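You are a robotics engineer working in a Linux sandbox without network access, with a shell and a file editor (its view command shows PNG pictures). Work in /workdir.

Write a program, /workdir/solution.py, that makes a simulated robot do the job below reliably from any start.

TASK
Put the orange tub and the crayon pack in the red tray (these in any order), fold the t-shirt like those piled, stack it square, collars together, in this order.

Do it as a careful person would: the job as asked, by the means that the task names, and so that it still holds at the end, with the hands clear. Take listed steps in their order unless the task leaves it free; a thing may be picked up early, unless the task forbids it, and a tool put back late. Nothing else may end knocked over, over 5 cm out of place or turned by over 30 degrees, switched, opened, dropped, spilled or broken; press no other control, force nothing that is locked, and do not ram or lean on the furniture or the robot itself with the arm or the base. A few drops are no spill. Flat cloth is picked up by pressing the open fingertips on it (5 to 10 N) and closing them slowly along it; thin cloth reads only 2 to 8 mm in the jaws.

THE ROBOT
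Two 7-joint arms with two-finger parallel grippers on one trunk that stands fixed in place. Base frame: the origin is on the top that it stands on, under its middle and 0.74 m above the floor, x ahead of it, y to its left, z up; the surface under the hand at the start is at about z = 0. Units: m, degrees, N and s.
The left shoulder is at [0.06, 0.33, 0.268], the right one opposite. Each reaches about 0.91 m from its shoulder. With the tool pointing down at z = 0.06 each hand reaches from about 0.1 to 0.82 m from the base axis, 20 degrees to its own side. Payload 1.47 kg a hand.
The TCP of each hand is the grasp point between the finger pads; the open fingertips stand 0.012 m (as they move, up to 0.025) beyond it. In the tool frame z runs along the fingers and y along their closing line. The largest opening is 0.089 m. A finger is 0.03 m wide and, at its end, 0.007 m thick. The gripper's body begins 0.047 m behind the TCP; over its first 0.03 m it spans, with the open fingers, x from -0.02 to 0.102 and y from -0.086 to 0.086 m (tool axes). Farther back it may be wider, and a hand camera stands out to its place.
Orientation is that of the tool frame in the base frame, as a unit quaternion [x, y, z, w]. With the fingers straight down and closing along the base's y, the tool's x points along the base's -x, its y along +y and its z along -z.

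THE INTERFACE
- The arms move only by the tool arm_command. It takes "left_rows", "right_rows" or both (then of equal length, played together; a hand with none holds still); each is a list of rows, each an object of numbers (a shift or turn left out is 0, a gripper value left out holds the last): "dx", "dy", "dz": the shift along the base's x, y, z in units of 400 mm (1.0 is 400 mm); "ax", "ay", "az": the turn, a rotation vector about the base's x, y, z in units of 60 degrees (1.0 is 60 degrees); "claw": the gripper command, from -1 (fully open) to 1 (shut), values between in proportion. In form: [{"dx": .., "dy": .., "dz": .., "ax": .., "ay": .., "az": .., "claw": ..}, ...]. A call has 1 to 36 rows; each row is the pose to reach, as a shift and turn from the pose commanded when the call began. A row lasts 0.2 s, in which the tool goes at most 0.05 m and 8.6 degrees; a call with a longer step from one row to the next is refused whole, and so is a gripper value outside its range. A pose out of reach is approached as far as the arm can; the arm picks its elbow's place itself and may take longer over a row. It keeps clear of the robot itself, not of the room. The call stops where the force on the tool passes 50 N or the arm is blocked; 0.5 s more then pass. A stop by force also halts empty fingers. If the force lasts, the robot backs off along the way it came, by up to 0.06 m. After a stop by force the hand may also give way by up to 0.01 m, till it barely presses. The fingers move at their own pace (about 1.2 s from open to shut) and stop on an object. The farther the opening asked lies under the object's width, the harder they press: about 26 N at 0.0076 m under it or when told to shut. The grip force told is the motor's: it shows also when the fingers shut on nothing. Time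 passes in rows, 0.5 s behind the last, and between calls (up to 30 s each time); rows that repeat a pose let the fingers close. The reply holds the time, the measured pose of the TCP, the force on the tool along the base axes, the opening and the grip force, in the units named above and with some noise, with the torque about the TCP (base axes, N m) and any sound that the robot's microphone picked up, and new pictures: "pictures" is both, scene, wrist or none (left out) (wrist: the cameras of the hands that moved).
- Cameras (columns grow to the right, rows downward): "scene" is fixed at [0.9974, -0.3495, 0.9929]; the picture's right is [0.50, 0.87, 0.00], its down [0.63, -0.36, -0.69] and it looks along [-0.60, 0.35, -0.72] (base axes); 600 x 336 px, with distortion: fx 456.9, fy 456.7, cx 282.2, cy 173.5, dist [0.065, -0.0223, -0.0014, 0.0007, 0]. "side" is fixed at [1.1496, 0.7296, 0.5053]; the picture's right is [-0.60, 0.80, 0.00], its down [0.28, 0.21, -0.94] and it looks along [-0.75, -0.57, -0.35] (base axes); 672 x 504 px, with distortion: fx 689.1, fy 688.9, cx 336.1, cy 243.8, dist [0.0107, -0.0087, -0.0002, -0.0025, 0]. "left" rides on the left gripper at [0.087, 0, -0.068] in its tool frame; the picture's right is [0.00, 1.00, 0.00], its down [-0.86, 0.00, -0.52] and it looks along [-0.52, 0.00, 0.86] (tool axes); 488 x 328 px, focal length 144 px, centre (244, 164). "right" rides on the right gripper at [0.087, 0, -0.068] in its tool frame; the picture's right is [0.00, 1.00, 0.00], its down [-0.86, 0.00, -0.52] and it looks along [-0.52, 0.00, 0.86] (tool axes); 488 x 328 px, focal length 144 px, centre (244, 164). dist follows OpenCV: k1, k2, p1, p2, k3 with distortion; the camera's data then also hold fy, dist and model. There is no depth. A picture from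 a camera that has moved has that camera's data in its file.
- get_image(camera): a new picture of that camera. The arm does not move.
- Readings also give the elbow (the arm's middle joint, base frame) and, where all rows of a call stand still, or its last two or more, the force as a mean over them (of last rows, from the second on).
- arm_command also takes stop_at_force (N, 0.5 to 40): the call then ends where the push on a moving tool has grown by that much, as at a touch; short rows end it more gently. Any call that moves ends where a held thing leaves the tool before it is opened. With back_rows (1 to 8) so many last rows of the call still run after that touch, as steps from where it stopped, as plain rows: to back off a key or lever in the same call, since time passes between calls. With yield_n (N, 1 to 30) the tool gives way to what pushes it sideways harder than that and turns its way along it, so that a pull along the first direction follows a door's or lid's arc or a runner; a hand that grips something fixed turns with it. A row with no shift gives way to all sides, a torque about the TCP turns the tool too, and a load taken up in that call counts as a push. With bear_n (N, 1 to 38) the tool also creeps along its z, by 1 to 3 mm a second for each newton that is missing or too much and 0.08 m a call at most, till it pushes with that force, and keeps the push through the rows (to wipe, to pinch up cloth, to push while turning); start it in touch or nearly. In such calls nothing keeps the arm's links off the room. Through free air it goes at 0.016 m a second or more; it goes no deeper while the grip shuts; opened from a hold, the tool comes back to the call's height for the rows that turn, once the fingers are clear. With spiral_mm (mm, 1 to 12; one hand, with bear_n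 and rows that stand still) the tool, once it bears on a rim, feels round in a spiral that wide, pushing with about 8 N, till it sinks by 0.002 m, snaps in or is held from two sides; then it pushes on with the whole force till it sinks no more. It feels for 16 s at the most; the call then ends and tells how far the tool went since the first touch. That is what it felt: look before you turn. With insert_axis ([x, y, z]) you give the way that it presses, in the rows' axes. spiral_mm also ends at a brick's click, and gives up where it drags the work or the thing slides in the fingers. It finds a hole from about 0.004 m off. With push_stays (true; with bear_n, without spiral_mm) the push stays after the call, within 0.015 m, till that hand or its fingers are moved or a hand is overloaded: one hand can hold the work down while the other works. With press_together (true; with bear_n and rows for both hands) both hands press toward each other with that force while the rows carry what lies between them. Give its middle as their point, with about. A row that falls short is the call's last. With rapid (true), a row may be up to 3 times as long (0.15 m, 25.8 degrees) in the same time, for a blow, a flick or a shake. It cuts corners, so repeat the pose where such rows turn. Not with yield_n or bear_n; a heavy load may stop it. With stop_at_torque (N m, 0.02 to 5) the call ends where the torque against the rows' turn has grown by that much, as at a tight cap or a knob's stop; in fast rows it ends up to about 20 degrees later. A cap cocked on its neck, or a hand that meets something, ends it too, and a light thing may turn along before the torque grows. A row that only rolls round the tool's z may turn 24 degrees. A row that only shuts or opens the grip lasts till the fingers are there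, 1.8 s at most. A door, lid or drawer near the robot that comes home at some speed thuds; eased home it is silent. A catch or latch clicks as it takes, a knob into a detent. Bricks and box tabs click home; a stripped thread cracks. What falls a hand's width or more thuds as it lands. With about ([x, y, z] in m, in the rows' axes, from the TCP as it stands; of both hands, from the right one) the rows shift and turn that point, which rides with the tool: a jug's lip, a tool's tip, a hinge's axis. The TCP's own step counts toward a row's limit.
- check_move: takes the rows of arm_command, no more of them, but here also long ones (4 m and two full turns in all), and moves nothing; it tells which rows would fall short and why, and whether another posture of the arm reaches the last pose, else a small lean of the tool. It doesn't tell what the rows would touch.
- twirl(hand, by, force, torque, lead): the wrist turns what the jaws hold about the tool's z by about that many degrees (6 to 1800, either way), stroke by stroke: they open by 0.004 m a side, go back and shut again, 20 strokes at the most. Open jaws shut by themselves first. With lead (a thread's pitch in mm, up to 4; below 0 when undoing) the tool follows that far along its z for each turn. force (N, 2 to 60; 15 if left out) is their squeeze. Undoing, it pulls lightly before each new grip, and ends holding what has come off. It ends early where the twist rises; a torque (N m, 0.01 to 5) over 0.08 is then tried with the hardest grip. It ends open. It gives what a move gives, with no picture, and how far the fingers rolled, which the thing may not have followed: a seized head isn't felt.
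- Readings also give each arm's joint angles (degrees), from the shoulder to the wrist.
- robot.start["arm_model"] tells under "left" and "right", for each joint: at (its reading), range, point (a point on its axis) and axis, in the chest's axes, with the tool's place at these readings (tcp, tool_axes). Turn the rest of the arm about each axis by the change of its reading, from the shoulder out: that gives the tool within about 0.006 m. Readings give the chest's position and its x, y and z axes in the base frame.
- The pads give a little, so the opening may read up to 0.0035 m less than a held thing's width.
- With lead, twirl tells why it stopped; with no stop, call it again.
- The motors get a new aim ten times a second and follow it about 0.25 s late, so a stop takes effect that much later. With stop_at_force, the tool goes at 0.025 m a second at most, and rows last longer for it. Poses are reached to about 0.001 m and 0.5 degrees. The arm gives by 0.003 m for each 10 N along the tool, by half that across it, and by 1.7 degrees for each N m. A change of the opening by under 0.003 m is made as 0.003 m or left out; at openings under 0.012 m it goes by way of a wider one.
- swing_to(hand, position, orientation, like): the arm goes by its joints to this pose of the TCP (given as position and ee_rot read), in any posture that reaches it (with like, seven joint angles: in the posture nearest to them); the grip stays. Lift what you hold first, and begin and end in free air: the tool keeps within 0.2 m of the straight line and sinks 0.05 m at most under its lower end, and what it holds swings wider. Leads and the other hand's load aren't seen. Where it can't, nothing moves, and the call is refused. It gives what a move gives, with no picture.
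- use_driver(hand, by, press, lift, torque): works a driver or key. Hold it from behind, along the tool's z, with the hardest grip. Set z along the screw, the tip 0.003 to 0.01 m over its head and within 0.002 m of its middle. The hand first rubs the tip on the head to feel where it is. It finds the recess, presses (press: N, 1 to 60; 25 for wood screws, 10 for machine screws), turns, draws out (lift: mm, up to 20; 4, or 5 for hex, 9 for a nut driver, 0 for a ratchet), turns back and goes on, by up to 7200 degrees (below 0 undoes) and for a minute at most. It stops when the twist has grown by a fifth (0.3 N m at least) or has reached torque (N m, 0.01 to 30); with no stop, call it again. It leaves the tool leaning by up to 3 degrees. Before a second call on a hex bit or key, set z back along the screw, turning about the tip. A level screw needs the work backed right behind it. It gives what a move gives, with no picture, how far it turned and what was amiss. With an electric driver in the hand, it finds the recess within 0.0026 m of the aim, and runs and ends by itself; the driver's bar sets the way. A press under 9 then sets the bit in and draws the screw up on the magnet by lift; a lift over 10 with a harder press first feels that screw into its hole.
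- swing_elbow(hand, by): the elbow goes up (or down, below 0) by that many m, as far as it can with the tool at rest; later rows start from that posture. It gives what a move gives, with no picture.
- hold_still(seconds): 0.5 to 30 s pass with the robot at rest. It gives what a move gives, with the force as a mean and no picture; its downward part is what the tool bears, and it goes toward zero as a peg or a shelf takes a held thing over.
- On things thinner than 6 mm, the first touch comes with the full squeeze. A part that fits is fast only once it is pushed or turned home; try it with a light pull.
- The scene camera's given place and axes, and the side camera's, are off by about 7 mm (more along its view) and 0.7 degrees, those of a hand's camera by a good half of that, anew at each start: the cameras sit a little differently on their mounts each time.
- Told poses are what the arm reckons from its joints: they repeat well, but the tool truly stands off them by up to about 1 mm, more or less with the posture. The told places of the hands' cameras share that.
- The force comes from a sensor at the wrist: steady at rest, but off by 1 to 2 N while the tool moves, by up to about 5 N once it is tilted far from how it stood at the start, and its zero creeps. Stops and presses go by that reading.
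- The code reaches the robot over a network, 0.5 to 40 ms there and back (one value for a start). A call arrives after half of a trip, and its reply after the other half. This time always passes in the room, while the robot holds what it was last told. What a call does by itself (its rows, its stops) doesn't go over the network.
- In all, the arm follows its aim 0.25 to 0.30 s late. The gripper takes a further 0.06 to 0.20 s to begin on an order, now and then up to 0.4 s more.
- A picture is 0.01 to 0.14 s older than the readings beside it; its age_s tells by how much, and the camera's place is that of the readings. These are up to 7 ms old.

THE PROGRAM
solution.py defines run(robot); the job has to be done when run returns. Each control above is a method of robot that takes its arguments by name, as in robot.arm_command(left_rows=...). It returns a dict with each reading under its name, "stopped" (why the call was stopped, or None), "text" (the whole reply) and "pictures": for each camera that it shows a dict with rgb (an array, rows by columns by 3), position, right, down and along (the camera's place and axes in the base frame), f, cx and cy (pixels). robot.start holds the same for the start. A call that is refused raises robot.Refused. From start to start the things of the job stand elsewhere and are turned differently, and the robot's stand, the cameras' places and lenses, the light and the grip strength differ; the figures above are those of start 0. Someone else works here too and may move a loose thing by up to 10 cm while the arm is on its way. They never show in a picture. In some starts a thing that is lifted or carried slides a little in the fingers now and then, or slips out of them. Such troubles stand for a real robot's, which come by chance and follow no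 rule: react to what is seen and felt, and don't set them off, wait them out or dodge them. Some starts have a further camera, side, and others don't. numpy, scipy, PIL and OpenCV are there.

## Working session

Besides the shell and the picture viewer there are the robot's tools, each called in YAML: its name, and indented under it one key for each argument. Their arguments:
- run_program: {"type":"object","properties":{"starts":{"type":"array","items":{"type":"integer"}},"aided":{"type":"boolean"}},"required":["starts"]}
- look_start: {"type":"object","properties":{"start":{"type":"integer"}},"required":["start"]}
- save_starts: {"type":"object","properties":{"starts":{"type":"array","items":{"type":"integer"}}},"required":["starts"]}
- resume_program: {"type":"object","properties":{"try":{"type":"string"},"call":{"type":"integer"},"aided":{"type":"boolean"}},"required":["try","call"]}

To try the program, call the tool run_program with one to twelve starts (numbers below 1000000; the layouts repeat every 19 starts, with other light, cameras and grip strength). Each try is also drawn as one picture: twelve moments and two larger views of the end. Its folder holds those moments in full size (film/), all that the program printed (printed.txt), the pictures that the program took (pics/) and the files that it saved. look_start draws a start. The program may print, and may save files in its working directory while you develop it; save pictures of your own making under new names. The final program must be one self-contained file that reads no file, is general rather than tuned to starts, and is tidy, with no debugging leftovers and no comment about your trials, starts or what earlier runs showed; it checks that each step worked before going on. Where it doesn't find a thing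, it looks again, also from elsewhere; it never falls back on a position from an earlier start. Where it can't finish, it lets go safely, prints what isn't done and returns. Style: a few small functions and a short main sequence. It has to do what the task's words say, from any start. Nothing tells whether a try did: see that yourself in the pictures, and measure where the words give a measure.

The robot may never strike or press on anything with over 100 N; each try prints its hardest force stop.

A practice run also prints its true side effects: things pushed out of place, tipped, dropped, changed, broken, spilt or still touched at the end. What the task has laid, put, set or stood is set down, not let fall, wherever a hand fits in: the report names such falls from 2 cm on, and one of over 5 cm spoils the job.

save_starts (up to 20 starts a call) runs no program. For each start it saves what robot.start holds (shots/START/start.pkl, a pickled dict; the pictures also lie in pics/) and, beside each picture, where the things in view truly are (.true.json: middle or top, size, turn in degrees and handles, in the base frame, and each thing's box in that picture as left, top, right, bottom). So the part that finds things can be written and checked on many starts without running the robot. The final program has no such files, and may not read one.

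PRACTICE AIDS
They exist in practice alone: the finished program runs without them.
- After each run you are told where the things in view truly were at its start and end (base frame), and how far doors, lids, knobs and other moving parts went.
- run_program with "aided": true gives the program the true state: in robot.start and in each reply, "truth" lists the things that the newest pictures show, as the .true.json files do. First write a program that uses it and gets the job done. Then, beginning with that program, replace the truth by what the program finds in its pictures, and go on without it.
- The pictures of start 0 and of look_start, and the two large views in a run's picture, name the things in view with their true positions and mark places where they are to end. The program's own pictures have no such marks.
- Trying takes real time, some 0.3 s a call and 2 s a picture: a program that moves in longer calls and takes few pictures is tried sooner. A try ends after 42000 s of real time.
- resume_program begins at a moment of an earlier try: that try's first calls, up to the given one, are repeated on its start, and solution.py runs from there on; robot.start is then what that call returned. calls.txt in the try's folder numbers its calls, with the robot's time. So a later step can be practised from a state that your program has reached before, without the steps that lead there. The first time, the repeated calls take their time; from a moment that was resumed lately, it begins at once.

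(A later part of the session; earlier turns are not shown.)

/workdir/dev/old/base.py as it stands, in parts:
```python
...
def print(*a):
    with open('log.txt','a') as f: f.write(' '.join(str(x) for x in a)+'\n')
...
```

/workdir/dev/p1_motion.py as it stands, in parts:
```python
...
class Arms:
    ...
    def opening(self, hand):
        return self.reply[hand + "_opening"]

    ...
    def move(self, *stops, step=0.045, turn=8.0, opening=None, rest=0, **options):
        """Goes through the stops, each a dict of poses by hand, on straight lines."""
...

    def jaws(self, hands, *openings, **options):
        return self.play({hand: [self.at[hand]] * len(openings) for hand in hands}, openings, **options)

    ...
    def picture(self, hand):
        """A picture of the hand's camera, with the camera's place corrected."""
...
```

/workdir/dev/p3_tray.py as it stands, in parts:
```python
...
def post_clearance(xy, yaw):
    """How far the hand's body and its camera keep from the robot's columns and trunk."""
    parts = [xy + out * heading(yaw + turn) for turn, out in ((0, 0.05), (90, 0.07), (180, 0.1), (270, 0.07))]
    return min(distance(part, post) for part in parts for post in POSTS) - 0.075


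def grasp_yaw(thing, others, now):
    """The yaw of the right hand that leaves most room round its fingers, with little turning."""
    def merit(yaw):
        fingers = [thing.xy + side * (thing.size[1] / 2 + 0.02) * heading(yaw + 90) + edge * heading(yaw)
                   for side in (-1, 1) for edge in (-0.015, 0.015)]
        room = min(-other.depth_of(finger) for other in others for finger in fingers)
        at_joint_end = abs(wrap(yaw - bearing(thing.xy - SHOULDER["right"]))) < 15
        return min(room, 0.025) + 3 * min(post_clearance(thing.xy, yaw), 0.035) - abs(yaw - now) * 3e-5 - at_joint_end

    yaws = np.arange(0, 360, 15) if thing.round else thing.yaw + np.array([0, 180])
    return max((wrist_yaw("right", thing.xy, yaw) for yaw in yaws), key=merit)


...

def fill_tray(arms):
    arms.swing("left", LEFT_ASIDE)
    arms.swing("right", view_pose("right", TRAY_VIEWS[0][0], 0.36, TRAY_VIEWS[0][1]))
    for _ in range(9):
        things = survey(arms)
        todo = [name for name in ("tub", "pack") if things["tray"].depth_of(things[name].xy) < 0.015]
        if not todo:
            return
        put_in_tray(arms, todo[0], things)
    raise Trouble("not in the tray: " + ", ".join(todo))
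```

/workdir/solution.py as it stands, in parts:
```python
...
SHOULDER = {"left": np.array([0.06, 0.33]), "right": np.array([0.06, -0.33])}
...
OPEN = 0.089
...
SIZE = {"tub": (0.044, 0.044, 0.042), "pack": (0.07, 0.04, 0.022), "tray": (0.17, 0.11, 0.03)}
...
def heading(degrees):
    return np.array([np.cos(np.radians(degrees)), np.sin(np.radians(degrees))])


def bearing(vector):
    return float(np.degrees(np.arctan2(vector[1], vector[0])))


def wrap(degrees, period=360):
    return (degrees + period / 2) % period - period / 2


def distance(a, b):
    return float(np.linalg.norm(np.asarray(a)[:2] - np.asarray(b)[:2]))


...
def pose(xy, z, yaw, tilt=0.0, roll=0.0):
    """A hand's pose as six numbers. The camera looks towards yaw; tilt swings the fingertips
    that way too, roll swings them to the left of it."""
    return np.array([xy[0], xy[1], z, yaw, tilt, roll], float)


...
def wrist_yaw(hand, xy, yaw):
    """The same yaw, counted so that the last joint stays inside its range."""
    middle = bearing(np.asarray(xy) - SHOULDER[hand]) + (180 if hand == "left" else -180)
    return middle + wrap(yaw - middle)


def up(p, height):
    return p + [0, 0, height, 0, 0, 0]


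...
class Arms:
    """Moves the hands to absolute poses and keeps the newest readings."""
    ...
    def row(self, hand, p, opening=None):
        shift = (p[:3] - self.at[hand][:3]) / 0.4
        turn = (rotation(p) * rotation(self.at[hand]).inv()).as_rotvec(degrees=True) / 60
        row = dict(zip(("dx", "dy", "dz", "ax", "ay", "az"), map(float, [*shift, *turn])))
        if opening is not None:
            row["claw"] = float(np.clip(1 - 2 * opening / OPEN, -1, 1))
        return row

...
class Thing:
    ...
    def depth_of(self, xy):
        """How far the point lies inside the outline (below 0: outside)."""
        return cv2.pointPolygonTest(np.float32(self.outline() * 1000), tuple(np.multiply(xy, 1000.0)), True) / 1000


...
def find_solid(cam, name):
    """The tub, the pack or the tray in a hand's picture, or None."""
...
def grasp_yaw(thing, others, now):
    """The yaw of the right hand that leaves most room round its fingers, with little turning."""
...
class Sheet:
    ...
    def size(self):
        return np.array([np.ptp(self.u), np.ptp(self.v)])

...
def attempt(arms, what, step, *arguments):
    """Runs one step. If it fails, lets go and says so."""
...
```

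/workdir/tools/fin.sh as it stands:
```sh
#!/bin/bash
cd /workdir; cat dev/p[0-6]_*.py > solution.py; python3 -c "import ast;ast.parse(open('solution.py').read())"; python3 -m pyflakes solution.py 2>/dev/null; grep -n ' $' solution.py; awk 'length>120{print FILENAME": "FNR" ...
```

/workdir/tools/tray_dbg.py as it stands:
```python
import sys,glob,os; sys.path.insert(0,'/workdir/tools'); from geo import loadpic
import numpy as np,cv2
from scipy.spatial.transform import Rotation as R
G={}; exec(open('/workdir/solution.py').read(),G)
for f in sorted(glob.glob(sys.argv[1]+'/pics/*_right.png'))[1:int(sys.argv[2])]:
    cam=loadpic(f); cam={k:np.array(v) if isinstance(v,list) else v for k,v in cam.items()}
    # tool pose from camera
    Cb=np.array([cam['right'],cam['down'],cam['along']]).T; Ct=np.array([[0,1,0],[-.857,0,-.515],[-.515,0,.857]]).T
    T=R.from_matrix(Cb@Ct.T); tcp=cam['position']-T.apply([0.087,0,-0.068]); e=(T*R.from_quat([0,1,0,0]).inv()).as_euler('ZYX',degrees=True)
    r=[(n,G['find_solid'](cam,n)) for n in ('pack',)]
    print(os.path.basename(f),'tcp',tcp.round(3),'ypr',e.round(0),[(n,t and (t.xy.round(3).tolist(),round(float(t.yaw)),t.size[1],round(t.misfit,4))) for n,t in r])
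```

```bash
cd /workdir
cat > dev/x1.py <<'E'

def run(robot):
    import time,json
    arms=Arms(robot); rng=np.random.default_rng(1)
    packs=[(0.232,-0.11),(0.093,-0.078),(0.134,-0.064),(0.261,-0.139),(0.137,-0.093),(0.254,-0.128),(0.122,-0.103),(0.257,-0.129),(0.228,-0.122),(0.197,-0.147),(0.229,-0.148)]
    tray=Thing(np.array([0.156,0.085]),135,SIZE['tray'])
    def ok(p):
        rows=[*np.linspace(arms.at['right'],up(p,0.062),7)[1:],p]
        t=robot.check_move(right_rows=[arms.row('right',q) for q in rows])['text']
        if 'every row' in t: return 'ok'
        n=t.split('row ')[1].split('(')[0]
        return ('J' if 'joint' in t else 'B')+''.join(c for c in n if c.isdigit())
    f=open('map.txt','w'); t0=time.time(); n=0
    while n<110 and time.time()-t0<1500:
        xy=np.array(packs[rng.integers(len(packs))])+rng.uniform(0.05,0.1)*heading(rng.uniform(0,360))
        if distance(xy,SHOULDER['right'])<0.135 or distance(xy,(0,0))<0.1 or tray.depth_of(xy)>-0.05: continue
        n+=1; th=Thing(xy,rng.uniform(0,180),SIZE['pack']); y=grasp_yaw(th,[tray],arms.at['right'][3])
        r=ok(pose(xy,0.028,y)); res={}
        if r!='ok':
            for dy in (0,180,90,270):
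                for tilt,roll in ((0,0),(-15,0),(15,0),(-28,0),(28,0),(0,12),(0,-12),(-15,12),(-15,-12),(15,12),(15,-12)):
                    if dy in (90,270) and roll: continue
                    res[f'{dy},{tilt},{roll}']=ok(pose(xy,0.028,wrist_yaw('right',xy,y+dy),tilt,roll))
        f.write(json.dumps([xy.round(3).tolist(),round(float(y)),r,res])+'\n'); f.flush()
    print(n,time.time()-t0)
E
cat dev/p[0-6]_*.py dev/x1.py > solution.py
```

```text
(no output)
```

resume_program:
  try: "021_start20"
  call: 16

```text
start 20: the program ran to its end; ended at 32 s after 302 calls; force stops 0; side effects: none; picture: runs/023_start20/film.png
truly, at the start (base frame, m): orange tub middle [0.369, 0.062, 0.021], turned -66.0 degrees; odds tray top [0.156, 0.085, 0.004], turned 135.0 degrees; crayon pack middle [0.093, -0.078, 0.011], turned -64.0 degrees; blue t-shirt middle [0.452, 0.326, 0.002], its own corners (two of the hem, then the upper outer ends) [[0.498, 0.045, 0.002], [0.733, 0.28, 0.002], [0.549, 0.586, 0.003], [0.192, 0.229, 0.003]], the middle of its top edge [0.308, 0.47, 0.002], 100% lying open
truly, at the end (base frame, m): orange tub middle [0.123, 0.118, 0.025], turned -66.0 degrees; odds tray top [0.156, 0.085, 0.004], turned 135.0 degrees; crayon pack middle [0.093, -0.078, 0.011], turned -64.0 degrees; blue t-shirt middle [0.452, 0.326, 0.002], its own corners (two of the hem, then the upper outer ends) [[0.498, 0.045, 0.002], [0.733, 0.28, 0.002], [0.549, 0.586, 0.003], [0.192, 0.229, 0.003]], the middle of its top edge [0.308, 0.47, 0.002], 100% lying open; red tray middle [0.156, 0.085, 0.015], turned 135.0 degrees; folded blue t-shirt middle [0.787, 0.526, 0.031], turned 15.0 degrees; folded blue t-shirt middle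 [0.79, 0.534, 0.01], turned 12.0 degrees
110 166.26543259620667
```

```bash
cd /workdir; python3 - <<'E'
import json,numpy as np
for l in open('runs/023_start20/map.txt'):
    xy,y,r,res=json.loads(l)
    if r!='ok': print(xy,'d=%.3f'%np.hypot(xy[0]-0.06,xy[1]+0.33),y,r,'OK:',[k for k,v in res.items() if v=='ok'],'| end ok:',[k for k,v in res.items() if v!='ok' and '7' not in v and '6' not in v])
E
```

```text
[0.075, -0.074] d=0.256 24 B7 OK: ['90,0,0', '90,-15,0', '90,15,0', '270,0,0', '270,-15,0'] | end ok: []
[0.122, -0.152] d=0.188 -224 B7 OK: ['0,-15,0', '0,-28,0', '0,-15,12', '0,15,12', '180,0,0', '180,15,0', '180,28,0', '180,0,-12', '180,-15,-12', '180,15,12', '180,15,-12', '90,0,0', '90,15,0', '90,28,0', '270,0,0', '270,-15,0', '270,-28,0'] | end ok: []
[0.112, -0.195] d=0.145 -72 J7 OK: ['0,15,0', '0,28,0', '0,0,-12', '0,15,-12', '90,-15,0', '90,-28,0', '270,15,0', '270,28,0'] | end ok: []
[0.192, -0.206] d=0.181 -159 B7 OK: ['0,15,0', '0,28,0', '0,0,12', '0,15,12', '0,15,-12', '180,0,0', '180,-15,0', '180,-28,0', '180,0,-12', '180,-15,12', '180,-15,-12', '90,0,0', '90,15,0', '90,28,0'] | end ok: []
[0.064, -0.181] d=0.149 -75 J7 OK: ['0,15,0', '0,28,0', '0,15,12', '0,15,-12', '90,-15,0', '90,-28,0', '270,15,0', '270,28,0'] | end ok: []
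[0.075, -0.16] d=0.171 -111 J7 OK: ['0,15,0', '0,28,0', '0,0,12', '0,15,12', '0,15,-12', '180,-15,0', '180,-28,0', '180,0,-12', '180,-15,12', '180,-15,-12', '90,15,0', '90,-28,0', '90,28,0', '270,-15,0', '270,-28,0', '270,28,0'] | end ok: []
```

```bash
cd /workdir
python3 - <<'E'
def sub(path, old, new, n=1):
    s=open(path).read(); assert s.count(old)==n,(path,old,s.count(old)); open(path,'w').write(s.replace(old,new))
sub('dev/p1_motion.py','''    def jaws(self, hands, *openings, **options):
''','''    def reaches(self, hand, first, second):
        """Whether the hand could go to one pose and then to the other."""
        rows = [self.row(hand, p) for p in (*np.linspace(self.at[hand], first, 7)[1:], second)]
        return "fall short" not in self.robot.check_move(**{hand + "_rows": rows})["text"]

    def jaws(self, hands, *openings, **options):
''')
s=open('dev/p3_tray.py').read()
a=s.index('def grasp_yaw'); b=s.index('def fill_tray')
s=s[:a]+'''def grip_on(arms, thing, others):
    """The right hand's pose round the thing: with most room for the fingers, upright if that is in reach."""
    def merit(yaw):
        fingers = [thing.xy + side * (thing.size[1] / 2 + 0.02) * heading(yaw + 90) + edge * heading(yaw)
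                   for side in (-1, 1) for edge in (-0.015, 0.015)]
        room = min(-other.depth_of(finger) for other in others for finger in fingers)
        turn = abs(yaw - arms.at["right"][3])
        at_joint_end = abs(wrap(yaw - bearing(thing.xy - SHOULDER["right"]))) < 20
        return min(room, 0.025) + 3 * min(post_clearance(thing.xy, yaw), 0.035) - 3e-5 * turn - at_joint_end

    yaws = wrist_yaw("right", thing.xy, np.arange(0, 360, 15) if thing.round else thing.yaw + np.array([0, 180]))
    grips = [pose(thing.xy, max(0.028, thing.size[2] - 0.008), yaw, tilt)
             for yaw in sorted(yaws, key=merit, reverse=True)[:6] for tilt in (0, -15, 15)]
    return next((grip for grip in grips if arms.reaches("right", up(grip, 0.06), grip)), grips[0])


def pick_up(arms, name, things):
    """Takes the thing with the right hand. Gives the pose of the grip, or None if it isn't held."""
    thing, others = things[name], [other for key, other in things.items() if key != name]
    for _ in range(4):
        arms.move({"right": up(grip_on(arms, thing, others), 0.06)}, opening=OPEN, rest=1)
        thing, before = find_solid(arms.picture("right"), name), thing
        if thing is None:
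            return None
        if distance(thing.xy, before.xy) < 0.015:
            break
    grip, width = grip_on(arms, thing, others), thing.size[1]
    arms.move({"right": up(grip, 0.04)}, opening=width + 0.03, rest=1)
    again = find_solid(arms.picture("right"), name)
    if again is None or distance(again.xy, thing.xy) > 0.008:
        return None
    if not arms.move({"right": grip}, step=0.01, stop_at_force=6):
        return None
    arms.jaws(["right"], width - 0.008)
    held = arms.opening("right") > width - 0.006
    return grip if held and arms.move({"right": up(grip, 0.05)}, step=0.025) else None


def put_in_tray(arms, name, things):
    """One go at setting the thing down in the free half of the tray."""
    tray, other, width = things["tray"], things["pack" if name == "tub" else "tub"], things[name].size[1]
    grip = pick_up(arms, name, things)
    if grip is not None:
        ends = [tray.xy + side * (0.046 if name == "tub" else 0.036) * heading(tray.yaw) for side in (-1, 1)]
        spot = max(ends, key=lambda end: distance(end, other.xy if tray.depth_of(other.xy) > 0 else grip))
        yaw = min(wrist_yaw("right", spot, tray.yaw + np.array([0, 180])), key=lambda yaw: abs(yaw - grip[3]))
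        arms.move({"right": pose(spot, grip[2] + 0.05, yaw, grip[4])}, step=0.03)
        if arms.opening("right") > width - 0.006:
            arms.move({"right": up(arms.at["right"], -0.053)}, step=0.01, stop_at_force=2.5)
    arms.jaws(["right"], width + 0.016)


'''+s[b:]
open('dev/p3_tray.py','w').write(s)
E
cat > dev/x1.py <<'E'

_g=grip_on
def grip_on(*a):
    g=_g(*a); print('grip',g.round(3)); return g
def run(robot):
    arms=Arms(robot); attempt(arms,'tray',fill_tray)
E
cat dev/p[0-6]_*.py dev/x1.py > solution.py
```

```text
(no output)
```

resume_program:
  try: "021_start20"
  call: 26

```text
start 20: the program ran to its end; ended at 78 s after 31 calls; force stops 0; side effects: none; picture: runs/024_start20/film.png
truly, at the start (base frame, m): orange tub middle [0.369, 0.062, 0.021], turned -66.0 degrees; odds tray top [0.156, 0.085, 0.004], turned 135.0 degrees; crayon pack middle [0.093, -0.078, 0.011], turned -64.0 degrees; blue t-shirt middle [0.452, 0.326, 0.002], its own corners (two of the hem, then the upper outer ends) [[0.498, 0.045, 0.002], [0.733, 0.28, 0.002], [0.549, 0.586, 0.003], [0.192, 0.229, 0.003]], the middle of its top edge [0.308, 0.47, 0.002], 100% lying open
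truly, at the end (base frame, m): orange tub middle [0.123, 0.119, 0.025], turned -66.0 degrees; odds tray top [0.155, 0.086, 0.004], turned 135.0 degrees; crayon pack middle [0.181, 0.061, 0.015], turned -45.0 degrees; blue t-shirt middle [0.452, 0.326, 0.002], its own corners (two of the hem, then the upper outer ends) [[0.498, 0.045, 0.002], [0.733, 0.28, 0.002], [0.549, 0.586, 0.003], [0.192, 0.229, 0.003]], the middle of its top edge [0.308, 0.47, 0.002], 100% lying open; red tray middle [0.155, 0.086, 0.015], turned 135.0 degrees; folded blue t-shirt middle [0.787, 0.526, 0.031], turned 15.0 degrees; folded blue t-shirt middle [0.79, 0.534, 0.01], turned 12.0 degrees
grip [ 4.100e-02 -1.340e-01  2.800e-02 -6.866e+01  0.000e+00  0.000e+00]
grip [ 4.1000e-02 -1.3600e-01  2.8000e-02 -6.6883e+01  0.0000e+00  0.0000e+00]
grip [ 4.1000e-02 -1.3500e-01  2.8000e-02 -6.6957e+01  0.0000e+00  0.0000e+00]
grip [ 4.1000e-02 -1.3700e-01  2.8000e-02 -6.5315e+01  0.0000e+00  0.0000e+00]
```

```bash
cd /workdir; tr '\n' ';' < runs/024_start20/calls.txt | cut -c 560-; echo; python3 tools/tray_dbg.py runs/024_start20 15
```

```text
 s swing_to;29 45.8 s arm_command;30 45.8 s get_image;31 46.0 s check_move;32 48.4 s arm_command;33 48.4 s get_image;34 48.5 s check_move;35 50.9 s arm_command;36 50.9 s get_image;37 53.1 s arm_command;38 55.3 s arm_command;39 56.4 s arm_command;40 57.0 s arm_command;41 58.2 s arm_command;42 60.6 s arm_command;43 60.6 s get_image;44 60.8 s check_move;45 63.1 s arm_command;46 63.2 s get_image;47 63.3 s check_move;48 64.2 s arm_command;49 64.3 s get_image;50 66.5 s arm_command;51 68.5 s arm_command;52 69.7 s arm_command;53 72.0 s arm_command;54 74.8 s arm_command;55 76.0 s arm_command;56 78.2 s arm_command;57 78.2 s get_image;

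038_right.png tcp [0.268 0.012 0.272] ypr [-45.  15.  -0.] [('pack', ([0.042, -0.136], 111, 0.04, 0.0024))]
042_right.png tcp [ 0.041 -0.135  0.088] ypr [-68.  -0.   0.] [('pack', ([0.039, -0.139], 113, 0.04, 0.0016))]
045_right.png tcp [ 0.041 -0.136  0.068] ypr [-67.  -0.  -0.] [('pack', ([0.038, -0.139], 113, 0.04, 0.0013))]
054_right.png tcp [0.268 0.013 0.272] ypr [-45.  15.  -0.] [('pack', ([0.042, -0.137], 113, 0.04, 0.0023))]
057_right.png tcp [ 0.041 -0.137  0.088] ypr [-67.  -0.  -0.] [('pack', ([0.039, -0.14], 115, 0.04, 0.0014))]
060_right.png tcp [ 0.041 -0.137  0.069] ypr [-65.  -0.  -0.] [('pack', ([0.038, -0.139], 115, 0.04, 0.0014))]
071_right.png tcp [0.268 0.012 0.272] ypr [-45.  15.   0.] [('pack', ([0.18, 0.058], 134, 0.04, 0.0009))]
```

View /workdir/runs/024_start20/film.png

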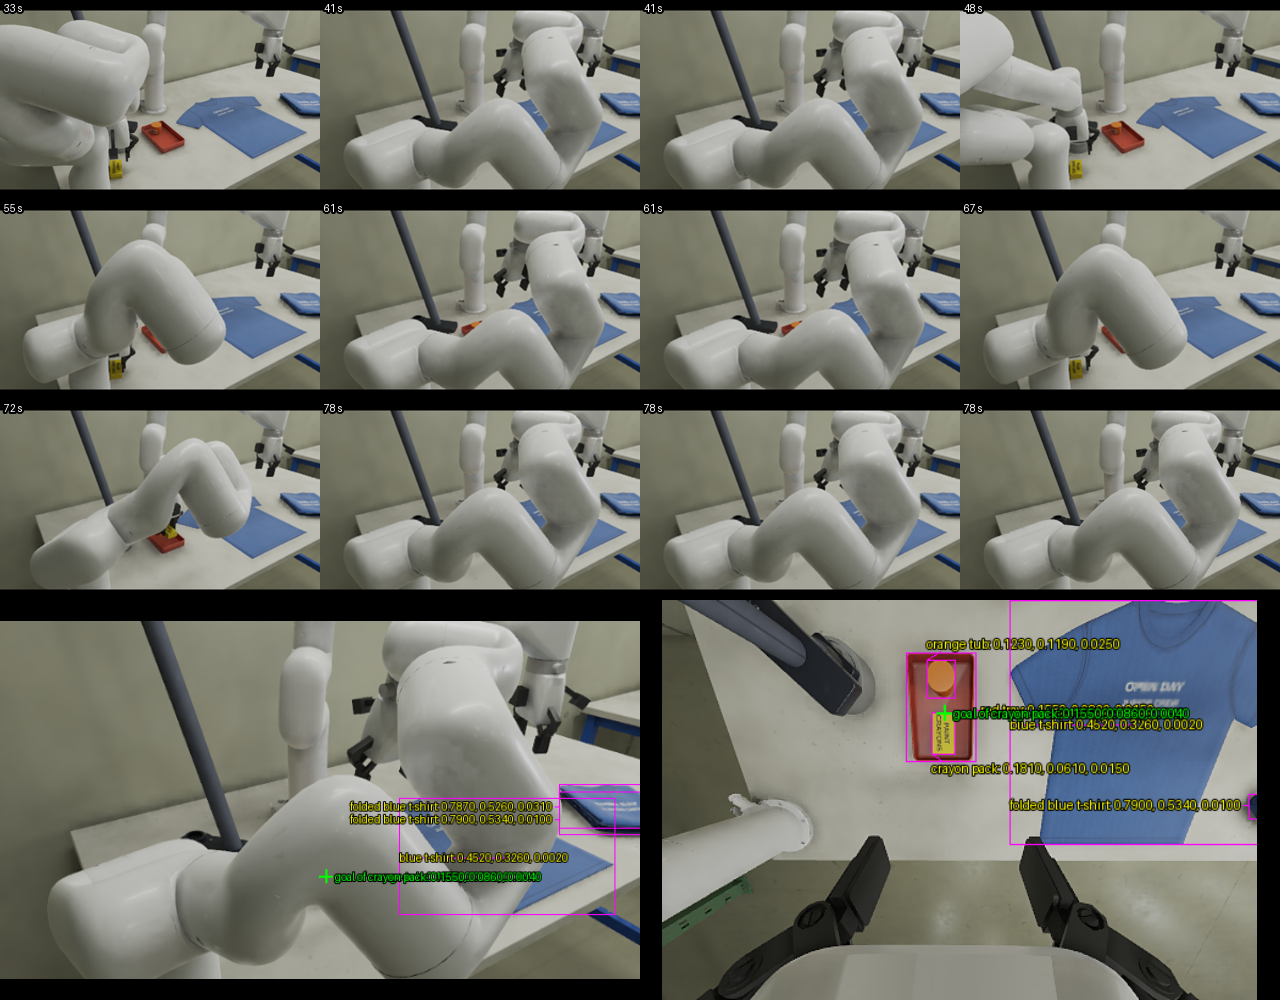

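```bash
cd /workdir; tools/fin.sh; python3 tools/mock.py; sed -n '/^def pat_flat/,/^def check_stack/p' solution.py
```

```text
  782  4375 35984 solution.py
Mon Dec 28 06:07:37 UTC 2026
calls 70 pics left 0
def pat_flat(arms, pile, top):
    """Presses the near fold down with the open fingertips."""
    spots = [pile.middle() + pile.point(u, v) for u, v in ((-0.04, -0.048), (-0.07, -0.048), (-0.06, 0.04))]
    downs = [pose(xy, top + 0.012, wrist_yaw("left", xy, pile.axis + 90)) for xy in spots]
    make_room(arms, "left")
    arms.swing("left", up(downs[0], 0.11))
    for down in downs:
        arms.go({"left": up(down, 0.08)}, {"left": up(down, 0.045)}, opening=OPEN)
        arms.move({"left": down}, step=0.01, stop_at_force=15)
        arms.rise(["left"], down[2] + 0.08)


def check_stack(arms, pile):
```

```bash
cd /workdir; sed -i 's/arms.swing("left", up(downs\[0\], 0.11))/arms.swing("left", up(downs[0], 0.16))/' dev/p5_fold.py; tools/fin.sh; python3 tools/mock.py
```

```text
  782  4375 35984 solution.py
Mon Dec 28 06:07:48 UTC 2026
calls 70 pics left 0
```

run_program:
  starts: [31,32,33,34,35,36,37,39,40,42,47,48]

```text
start 31: the simulator could not run this start; take another

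start 32: the simulator could not run this start; take another

start 33: the program ran to its end; ended at 187 s after 124 calls; force stops 0; side effects: none; picture: runs/025_start33/film.png
truly, at the start (base frame, m): orange tub middle [0.338, 0.065, 0.021], turned 19.0 degrees; odds tray top [0.156, 0.085, 0.004], turned 135.0 degrees; crayon pack middle [0.236, -0.082, 0.011], turned 170.0 degrees; blue t-shirt middle [0.452, 0.326, 0.002], its own corners (two of the hem, then the upper outer ends) [[0.498, 0.045, 0.002], [0.733, 0.28, 0.002], [0.549, 0.586, 0.003], [0.192, 0.229, 0.003]], the middle of its top edge [0.308, 0.47, 0.002], 100% lying open; red tray middle [0.156, 0.085, 0.015], turned 135.0 degrees
truly, at the end (base frame, m): orange tub middle [0.125, 0.117, 0.025], turned 19.0 degrees; odds tray top [0.156, 0.086, 0.004], turned 135.0 degrees; crayon pack middle [0.181, 0.059, 0.015], turned 135.0 degrees; blue t-shirt middle [0.743, 0.603, 0.053], its own corners (two of the hem, then the upper outer ends) [[0.67, 0.659, 0.043], [0.684, 0.683, 0.043], [0.69, 0.589, 0.051], [0.751, 0.664, 0.043]], the middle of its top edge [0.658, 0.675, 0.046], 28% lying open; red tray middle [0.156, 0.086, 0.015], turned 135.0 degrees

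start 34: the simulator could not run this start; take another

start 35: the simulator could not run this start; take another

start 36: the simulator could not run this start; take another

start 37: the simulator could not run this start; take another

start 39: the simulator could not run this start; take another

start 40: the simulator could not run this start; take another

start 42: the simulator could not run this start; take another

start 47: the simulator could not run this start; take another

start 48: the simulator could not run this start; take another
```

```bash
cd /workdir; df -h . | tail -1; du -sh runs; ls -d runs/025*; for d in runs/025*; do echo $d $(ls $d) $(wc -l < $d/calls.txt 2>/dev/null); done; free -g | head -2
```

```text
/dev/vda        252G  2.9G   79G   4% /
1.4G	runs
runs/025_start31
runs/025_start32
runs/025_start33
runs/025_start34
runs/025_start35
runs/025_start36
runs/025_start37
runs/025_start39
runs/025_start40
runs/025_start42
runs/025_start47
runs/025_start48
runs/025_start31 pics printed.txt solution.py
runs/025_start32 pics printed.txt solution.py
runs/025_start33 calls.txt film film.png pics printed.txt solution.py 124
runs/025_start34 pics printed.txt solution.py
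runs/025_start35 pics printed.txt solution.py
runs/025_start36 pics printed.txt solution.py
runs/025_start37 pics printed.txt solution.py
runs/025_start39 pics printed.txt solution.py
runs/025_start40 pics printed.txt solution.py
runs/025_start42 pics printed.txt solution.py
runs/025_start47 pics printed.txt solution.py
runs/025_start48 pics printed.txt solution.py
               total        used        free      shared  buff/cache   available
Mem:               3           0           3           0           0           3bash: runs/025_start31/calls.txt: No such file or directory
bash: runs/025_start32/calls.txt: No such file or directory
bash: runs/025_start34/calls.txt: No such file or directory
bash: runs/025_start35/calls.txt: No such file or directory
bash: runs/025_start36/calls.txt: No such file or directory
bash: runs/025_start37/calls.txt: No such file or directory
bash: runs/025_start39/calls.txt: No such file or directory
bash: runs/025_start40/calls.txt: No such file or directory
bash: runs/025_start42/calls.txt: No such file or directory
bash: runs/025_start47/calls.txt: No such file or directory
bash: runs/025_start48/calls.txt: No such file or directory
```

View /workdir/runs/025_start33/film.png

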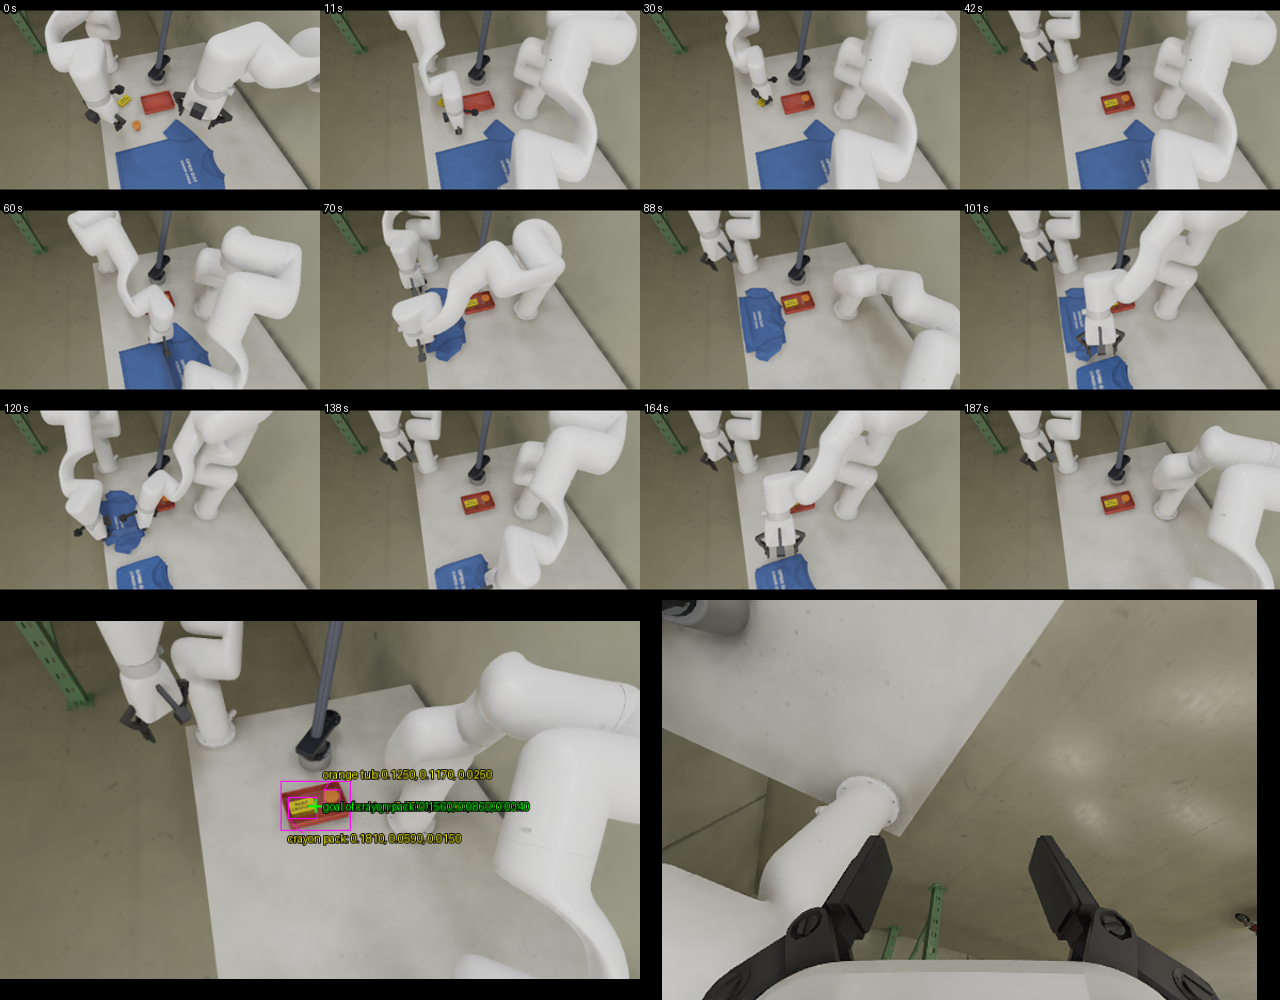

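```bash
cd /workdir; for d in runs/025*; do echo $d $(ls $d/pics | wc -l) last: $(ls $d/pics/*.png | tail -1 | xargs basename) $(stat -c %y $(ls $d/pics/*.png | tail -1) | cut -c12-19) first $(stat -c %y $(ls $d/pics/*.png | head -1) | cut -c12-19) printed $(stat -c '%s %y' $d/printed.txt | cut -c1-22); done; cat runs/025_start31/printed.txt; ls runs/025_start33/pics/*.png | xargs -n1 basename | tr '\n' ' '
```

```text
runs/025_start31 26 last: 048_right.png 00:00:00 first 00:00:00 printed 0 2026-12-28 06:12:34.
runs/025_start32 26 last: 048_right.png 00:00:00 first 00:00:00 printed 0 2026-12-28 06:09:32.
runs/025_start33 44 last: 150_left.png 00:00:00 first 00:00:00 printed 0 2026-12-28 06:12:35.
runs/025_start34 30 last: 056_right.png 00:00:00 first 00:00:00 printed 0 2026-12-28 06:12:20.
runs/025_start35 26 last: 049_right.png 00:00:00 first 00:00:00 printed 0 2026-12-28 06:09:17.
runs/025_start36 26 last: 049_right.png 00:00:00 first 00:00:00 printed 0 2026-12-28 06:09:17.
runs/025_start37 26 last: 048_right.png 00:00:00 first 00:00:00 printed 0 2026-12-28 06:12:31.
runs/025_start39 26 last: 050_right.png 00:00:00 first 00:00:00 printed 0 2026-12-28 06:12:17.
runs/025_start40 26 last: 048_right.png 00:00:00 first 00:00:00 printed 0 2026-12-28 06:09:21.
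runs/025_start42 26 last: 050_right.png 00:00:00 first 00:00:00 printed 0 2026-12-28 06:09:35.
runs/025_start47 26 last: 050_right.png 00:00:00 first 00:00:00 printed 0 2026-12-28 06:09:19.
runs/025_start48 26 last: 048_right.png 00:00:00 first 00:00:00 printed 0 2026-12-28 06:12:38.
000_left.png 000_right.png 000_scene.png 000_side.png 005_right.png 008_right.png 011_right.png 021_right.png 025_right.png 028_right.png 038_right.png 044_left.png 048_right.png 067_right.png 073_left.png 078_left.png 092_left.png 097_right.png 101_right.png 133_left.png 139_left.png 150_left.png 
```

run_program:
  starts: [50,51,53,54,55,56,58,59,61,66,67,68]

```text
start 50: the program ran to its end; ended at 187 s after 123 calls; force stops 0; side effects: none; picture: runs/026_start50/film.png
truly, at the start (base frame, m): orange tub middle [0.305, 0.022, 0.021], turned -84.0 degrees; odds tray top [0.156, 0.085, 0.004], turned 135.0 degrees; crayon pack middle [0.261, -0.091, 0.011], turned 120.0 degrees; blue t-shirt middle [0.452, 0.308, 0.002], its own corners (two of the hem, then the upper outer ends) [[0.5, 0.027, 0.002], [0.733, 0.264, 0.002], [0.547, 0.568, 0.003], [0.193, 0.208, 0.003]], the middle of its top edge [0.307, 0.45, 0.002], 100% lying open
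truly, at the end (base frame, m): orange tub middle [0.119, 0.118, 0.025], turned -84.0 degrees; odds tray top [0.156, 0.085, 0.004], turned 135.0 degrees; crayon pack middle [0.179, 0.056, 0.015], turned 135.0 degrees; blue t-shirt middle [0.805, 0.568, 0.052], its own corners (two of the hem, then the upper outer ends) [[0.714, 0.586, 0.043], [0.724, 0.616, 0.043], [0.772, 0.529, 0.051], [0.782, 0.629, 0.043]], the middle of its top edge [0.698, 0.605, 0.047], 29% lying open; folded blue t-shirt middle [0.789, 0.577, 0.01], turned 70.0 degrees; red tray middle [0.156, 0.085, 0.015], turned 135.0 degrees

start 51: the program ran to its end; ended at 196 s after 125 calls; force stops 0; side effects: none; picture: runs/026_start51/film.png
truly, at the start (base frame, m): orange tub middle [0.197, -0.147, 0.021], turned 19.0 degrees; odds tray top [0.156, 0.085, 0.004], turned 135.0 degrees; crayon pack middle [0.304, -0.073, 0.011], turned -173.0 degrees; blue t-shirt middle [0.446, 0.309, 0.002], its own corners (two of the hem, then the upper outer ends) [[0.491, 0.028, 0.002], [0.727, 0.262, 0.002], [0.544, 0.568, 0.003], [0.186, 0.213, 0.003]], the middle of its top edge [0.303, 0.453, 0.002], 100% lying open; red tray middle [0.156, 0.085, 0.015], turned 135.0 degrees
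truly, at the end (base frame, m): orange tub middle [0.122, 0.117, 0.025], turned 18.0 degrees; odds tray top [0.156, 0.086, 0.004], turned 135.0 degrees; crayon pack middle [0.178, 0.057, 0.015], turned 135.0 degrees; blue t-shirt middle [0.797, 0.497, 0.053], its own corners (two of the hem, then the upper outer ends) [[0.719, 0.545, 0.043], [0.748, 0.559, 0.047], [0.731, 0.491, 0.051], [0.824, 0.547, 0.043]], the middle of its top edge [0.706, 0.567, 0.043], 28% lying open; folded blue t-shirt middle [0.783, 0.501, 0.031], turned 49.0 degrees; folded blue t-shirt middle [0.774, 0.513, 0.01], turned 48.0 degrees; red tray middle [0.156, 0.086, 0.015], turned 135.0 degrees

start 53: the program ran to its end; ended at 200 s after 125 calls; force stops 0; side effects: none; picture: runs/026_start53/film.png
truly, at the start (base frame, m): orange tub middle [0.449, -0.013, 0.021], turned 57.0 degrees; odds tray top [0.156, 0.085, 0.004], turned 135.0 degrees; crayon pack middle [0.273, -0.136, 0.011], turned -156.0 degrees; blue t-shirt middle [0.452, 0.326, 0.002], its own corners (two of the hem, then the upper outer ends) [[0.498, 0.045, 0.002], [0.733, 0.28, 0.002], [0.549, 0.586, 0.003], [0.192, 0.229, 0.003]], the middle of its top edge [0.308, 0.47, 0.002], 100% lying open; red tray middle [0.156, 0.085, 0.015], turned 135.0 degrees
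truly, at the end (base frame, m): orange tub middle [0.123, 0.116, 0.025], turned 57.0 degrees; odds tray top [0.156, 0.086, 0.004], turned 135.0 degrees; crayon pack middle [0.179, 0.06, 0.015], turned 135.0 degrees; blue t-shirt middle [0.788, 0.564, 0.053], its own corners (two of the hem, then the upper outer ends) [[0.731, 0.637, 0.043], [0.755, 0.647, 0.043], [0.732, 0.561, 0.051], [0.815, 0.619, 0.043]], the middle of its top edge [0.736, 0.666, 0.043], 29% lying open; folded blue t-shirt middle [0.779, 0.568, 0.031], turned 27.0 degrees; folded blue t-shirt middle [0.78, 0.579, 0.01], turned 26.0 degrees; red tray middle [0.156, 0.086, 0.015], turned 135.0 degrees

start 54: the program ran to its end; ended at 186 s after 122 calls; force stops 0; side effects: none; picture: runs/026_start54/film.png
truly, at the start (base frame, m): orange tub middle [0.386, 0.076, 0.021], turned 36.0 degrees; odds tray top [0.156, 0.085, 0.004], turned 135.0 degrees; crayon pack middle [0.228, -0.122, 0.011], turned -128.0 degrees; blue t-shirt middle [0.452, 0.326, 0.002], its own corners (two of the hem, then the upper outer ends) [[0.498, 0.045, 0.002], [0.733, 0.28, 0.002], [0.549, 0.586, 0.003], [0.192, 0.229, 0.003]], the middle of its top edge [0.308, 0.47, 0.002], 100% lying open; red tray middle [0.156, 0.085, 0.015], turned 135.0 degrees; folded blue t-shirt middle [0.749, 0.577, 0.031], turned 37.0 degrees; folded blue t-shirt middle [0.753, 0.594, 0.01], turned 34.0 degrees
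truly, at the end (base frame, m): orange tub middle [0.123, 0.114, 0.025], turned 36.0 degrees; odds tray top [0.156, 0.086, 0.004], turned 135.0 degrees; crayon pack middle [0.18, 0.056, 0.015], turned -45.0 degrees; blue t-shirt middle [0.761, 0.572, 0.055], its own corners (two of the hem, then the upper outer ends) [[0.713, 0.634, 0.043], [0.727, 0.638, 0.046], [0.7, 0.578, 0.06], [0.773, 0.585, 0.042]], the middle of its top edge [0.696, 0.666, 0.044], 28% lying open; red tray middle [0.156, 0.086, 0.015], turned 135.0 degrees

start 55: the program ran to its end; ended at 201 s after 135 calls; force stops 0; side effects: none; picture: runs/026_start55/film.png
truly, at the start (base frame, m): orange tub middle [0.256, 0.156, 0.021], turned -165.0 degrees; odds tray top [0.156, 0.085, 0.004], turned 135.0 degrees; crayon pack middle [0.345, 0.087, 0.011], turned 51.0 degrees; blue t-shirt middle [0.452, 0.326, 0.002], its own corners (two of the hem, then the upper outer ends) [[0.498, 0.045, 0.002], [0.733, 0.28, 0.002], [0.549, 0.586, 0.003], [0.192, 0.229, 0.003]], the middle of its top edge [0.308, 0.47, 0.002], 100% lying open; red tray middle [0.156, 0.085, 0.015], turned 135.0 degrees; folded blue t-shirt middle [0.776, 0.532, 0.031], turned 70.0 degrees; folded blue t-shirt middle [0.77, 0.544, 0.01], turned 67.0 degrees
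truly, at the end (base frame, m): orange tub middle [0.121, 0.121, 0.025], turned -166.0 degrees; odds tray top [0.156, 0.086, 0.004], turned 135.0 degrees; crayon pack middle [0.181, 0.059, 0.015], turned 135.0 degrees; blue t-shirt middle [0.784, 0.54, 0.053], its own corners (two of the hem, then the upper outer ends) [[0.694, 0.563, 0.043], [0.71, 0.581, 0.043], [0.729, 0.514, 0.051], [0.784, 0.609, 0.043]], the middle of its top edge [0.672, 0.567, 0.043], 28% lying open; folded blue t-shirt middle [0.776, 0.533, 0.031], turned 68.0 degrees; folded blue t-shirt middle [0.77, 0.544, 0.01], turned 67.0 degrees; red tray middle [0.156, 0.086, 0.015], turned 135.0 degrees

start 56: the program ran to its end; ended at 191 s after 122 calls; force stops 0; side effects: none; picture: runs/026_start56/film.png
truly, at the start (base frame, m): orange tub middle [0.229, -0.148, 0.021], turned 130.0 degrees; odds tray top [0.156, 0.085, 0.004], turned 135.0 degrees; crayon pack middle [0.348, 0.038, 0.011], turned -62.0 degrees; blue t-shirt middle [0.452, 0.326, 0.002], its own corners (two of the hem, then the upper outer ends) [[0.498, 0.045, 0.002], [0.733, 0.28, 0.002], [0.549, 0.586, 0.003], [0.192, 0.229, 0.003]], the middle of its top edge [0.308, 0.47, 0.002], 100% lying open; red tray middle [0.156, 0.085, 0.015], turned 135.0 degrees
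truly, at the end (base frame, m): orange tub middle [0.124, 0.117, 0.025], turned 129.0 degrees; odds tray top [0.156, 0.086, 0.004], turned 135.0 degrees; crayon pack middle [0.181, 0.059, 0.015], turned -45.0 degrees; blue t-shirt middle [0.741, 0.57, 0.053], its own corners (two of the hem, then the upper outer ends) [[0.68, 0.63, 0.043], [0.719, 0.652, 0.046], [0.687, 0.552, 0.051], [0.748, 0.642, 0.043]], the middle of its top edge [0.665, 0.658, 0.043], 28% lying open; folded blue t-shirt middle [0.731, 0.575, 0.031], turned 42.0 degrees; folded blue t-shirt middle [0.73, 0.588, 0.01], turned 40.0 degrees; red tray middle [0.156, 0.086, 0.015], turned 135.0 degrees

start 58: the program ran to its end; ended at 200 s after 124 calls; force stops 0; side effects: none; picture: runs/026_start58/film.png
truly, at the start (base frame, m): orange tub middle [0.369, 0.062, 0.021], turned -66.0 degrees; odds tray top [0.156, 0.085, 0.004], turned 135.0 degrees; crayon pack middle [0.093, -0.078, 0.011], turned -64.0 degrees; blue t-shirt middle [0.452, 0.326, 0.002], its own corners (two of the hem, then the upper outer ends) [[0.498, 0.045, 0.002], [0.733, 0.28, 0.002], [0.549, 0.586, 0.003], [0.192, 0.229, 0.003]], the middle of its top edge [0.308, 0.47, 0.002], 100% lying open; red tray middle [0.156, 0.085, 0.015], turned 135.0 degrees
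truly, at the end (base frame, m): orange tub middle [0.124, 0.117, 0.025], turned -66.0 degrees; odds tray top [0.156, 0.085, 0.004], turned 135.0 degrees; crayon pack middle [0.179, 0.06, 0.015], turned -45.0 degrees; blue t-shirt middle [0.796, 0.522, 0.053], its own corners (two of the hem, then the upper outer ends) [[0.77, 0.596, 0.045], [0.795, 0.607, 0.043], [0.74, 0.544, 0.051], [0.828, 0.581, 0.043]], the middle of its top edge [0.768, 0.635, 0.043], 29% lying open; red tray middle [0.156, 0.085, 0.015], turned 135.0 degrees

start 59: the program ran to its end; ended at 221 s after 154 calls; force stops 0; side effects: none; picture: runs/026_start59/film.png
truly, at the start (base frame, m): orange tub middle [0.344, -0.029, 0.021], turned 140.0 degrees; odds tray top [0.156, 0.085, 0.004], turned 135.0 degrees; crayon pack middle [0.134, -0.064, 0.011], turned -87.0 degrees; blue t-shirt middle [0.44, 0.292, 0.002], its own corners (two of the hem, then the upper outer ends) [[0.49, 0.011, 0.002], [0.722, 0.249, 0.002], [0.535, 0.553, 0.003], [0.182, 0.192, 0.003]], the middle of its top edge [0.295, 0.434, 0.002], 100% lying open; folded blue t-shirt middle [0.759, 0.508, 0.031], turned 38.0 degrees; folded blue t-shirt middle [0.763, 0.525, 0.01], turned 35.0 degrees; red tray middle [0.156, 0.085, 0.015], turned 135.0 degrees
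truly, at the end (base frame, m): orange tub middle [0.124, 0.117, 0.025], turned 140.0 degrees; odds tray top [0.156, 0.085, 0.004], turned 135.0 degrees; crayon pack middle [0.181, 0.059, 0.015], turned -46.0 degrees; blue t-shirt middle [0.768, 0.509, 0.053], its own corners (two of the hem, then the upper outer ends) [[0.715, 0.566, 0.044], [0.733, 0.59, 0.044], [0.706, 0.526, 0.051], [0.791, 0.572, 0.043]], the middle of its top edge [0.69, 0.595, 0.041], 29% lying open; folded blue t-shirt middle [0.762, 0.504, 0.031], turned 38.0 degrees; folded blue t-shirt middle [0.764, 0.52, 0.01], turned 36.0 degrees; red tray middle [0.156, 0.085, 0.015], turned 135.0 degrees

start 61: the program ran to its end; ended at 205 s after 130 calls; force stops 0; side effects: none; picture: runs/026_start61/film.png
truly, at the start (base frame, m): orange tub middle [0.258, -0.052, 0.021], turned 13.0 degrees; odds tray top [0.156, 0.085, 0.004], turned 135.0 degrees; crayon pack middle [0.137, -0.093, 0.011], turned 145.0 degrees; blue t-shirt middle [0.42, 0.321, 0.002], its own corners (two of the hem, then the upper outer ends) [[0.474, 0.041, 0.002], [0.702, 0.283, 0.002], [0.51, 0.583, 0.003], [0.163, 0.216, 0.003]], the middle of its top edge [0.272, 0.46, 0.002], 100% lying open; folded blue t-shirt middle [0.779, 0.535, 0.031], turned 60.0 degrees; red tray middle [0.156, 0.085, 0.015], turned 135.0 degrees; folded blue t-shirt middle [0.769, 0.544, 0.01], turned 57.0 degrees
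truly, at the end (base frame, m): orange tub middle [0.124, 0.117, 0.025], turned 14.0 degrees; odds tray top [0.156, 0.086, 0.004], turned 135.0 degrees; crayon pack middle [0.182, 0.059, 0.015], turned 135.0 degrees; blue t-shirt middle [0.78, 0.538, 0.054], its own corners (two of the hem, then the upper outer ends) [[0.693, 0.569, 0.043], [0.736, 0.603, 0.045], [0.728, 0.524, 0.059], [0.763, 0.587, 0.043]], the middle of its top edge [0.694, 0.605, 0.043], 28% lying open; red tray middle [0.156, 0.086, 0.015], turned 135.0 degrees

start 66: the program ran to its end; ended at 209 s after 134 calls; force stops 0; side effects: none; picture: runs/026_start66/film.png
truly, at the start (base frame, m): orange tub middle [0.425, -0.014, 0.021], turned 84.0 degrees; odds tray top [0.156, 0.085, 0.004], turned 135.0 degrees; crayon pack middle [0.122, -0.103, 0.011], turned 119.0 degrees; blue t-shirt middle [0.455, 0.283, 0.002], its own corners (two of the hem, then the upper outer ends) [[0.504, 0.002, 0.002], [0.737, 0.24, 0.002], [0.55, 0.543, 0.003], [0.197, 0.183, 0.003]], the middle of its top edge [0.31, 0.425, 0.002], 100% lying open; red tray middle [0.156, 0.085, 0.015], turned 135.0 degrees
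truly, at the end (base frame, m): orange tub middle [0.122, 0.116, 0.025], turned 84.0 degrees; odds tray top [0.156, 0.086, 0.004], turned 135.0 degrees; crayon pack middle [0.179, 0.059, 0.015], turned 135.0 degrees; blue t-shirt middle [0.725, 0.61, 0.054], its own corners (two of the hem, then the upper outer ends) [[0.683, 0.692, 0.043], [0.701, 0.703, 0.043], [0.668, 0.61, 0.057], [0.752, 0.657, 0.043]], the middle of its top edge [0.678, 0.712, 0.05], 28% lying open; folded blue t-shirt middle [0.712, 0.61, 0.031], turned 24.0 degrees; folded blue t-shirt middle [0.712, 0.619, 0.01], turned 23.0 degrees; red tray middle [0.156, 0.086, 0.015], turned 135.0 degrees

start 67: the program ran to its end; ended at 193 s after 123 calls; force stops 0; side effects: none; picture: runs/026_start67/film.png
truly, at the start (base frame, m): orange tub middle [0.356, -0.005, 0.021], turned -144.0 degrees; odds tray top [0.156, 0.085, 0.004], turned 135.0 degrees; crayon pack middle [0.257, -0.129, 0.011], turned 19.0 degrees; blue t-shirt middle [0.456, 0.276, 0.002], its own corners (two of the hem, then the upper outer ends) [[0.505, -0.005, 0.002], [0.738, 0.232, 0.002], [0.552, 0.536, 0.003], [0.198, 0.176, 0.003]], the middle of its top edge [0.312, 0.418, 0.002], 100% lying open
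truly, at the end (base frame, m): orange tub middle [0.123, 0.118, 0.025], turned -144.0 degrees; odds tray top [0.156, 0.086, 0.004], turned 135.0 degrees; crayon pack middle [0.181, 0.057, 0.015], turned -45.0 degrees; blue t-shirt middle [0.795, 0.562, 0.054], its own corners (two of the hem, then the upper outer ends) [[0.712, 0.587, 0.043], [0.724, 0.609, 0.043], [0.745, 0.533, 0.057], [0.8, 0.589, 0.043]], the middle of its top edge [0.689, 0.603, 0.043], 28% lying open; folded blue t-shirt middle [0.791, 0.557, 0.031], turned 69.0 degrees; folded blue t-shirt middle [0.784, 0.567, 0.01], turned 68.0 degrees; red tray middle [0.156, 0.086, 0.015], turned 135.0 degrees

start 68: the program ran to its end; ended at 198 s after 134 calls; force stops 0; side effects: none; picture: runs/026_start68/film.png
truly, at the start (base frame, m): orange tub middle [0.248, 0.146, 0.021], turned -84.0 degrees; odds tray top [0.156, 0.085, 0.004], turned 135.0 degrees; crayon pack middle [0.305, 0.015, 0.011], turned -71.0 degrees; blue t-shirt middle [0.452, 0.326, 0.002], its own corners (two of the hem, then the upper outer ends) [[0.498, 0.045, 0.002], [0.733, 0.28, 0.002], [0.549, 0.586, 0.003], [0.192, 0.229, 0.003]], the middle of its top edge [0.308, 0.47, 0.002], 100% lying open; red tray middle [0.156, 0.085, 0.015], turned 135.0 degrees
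truly, at the end (base frame, m): orange tub middle [0.12, 0.118, 0.025], turned -159.0 degrees; odds tray top [0.156, 0.086, 0.004], turned 135.0 degrees; crayon pack middle [0.181, 0.057, 0.015], turned -45.0 degrees; blue t-shirt middle [0.771, 0.603, 0.053], its own corners (two of the hem, then the upper outer ends) [[0.71, 0.657, 0.044], [0.726, 0.68, 0.043], [0.711, 0.597, 0.051], [0.787, 0.669, 0.043]], the middle of its top edge [0.688, 0.688, 0.042], 28% lying open; folded blue t-shirt middle [0.76, 0.602, 0.031], turned 42.0 degrees; folded blue t-shirt middle [0.759, 0.614, 0.01], turned 41.0 degrees; red tray middle [0.156, 0.086, 0.015], turned 135.0 degrees
```

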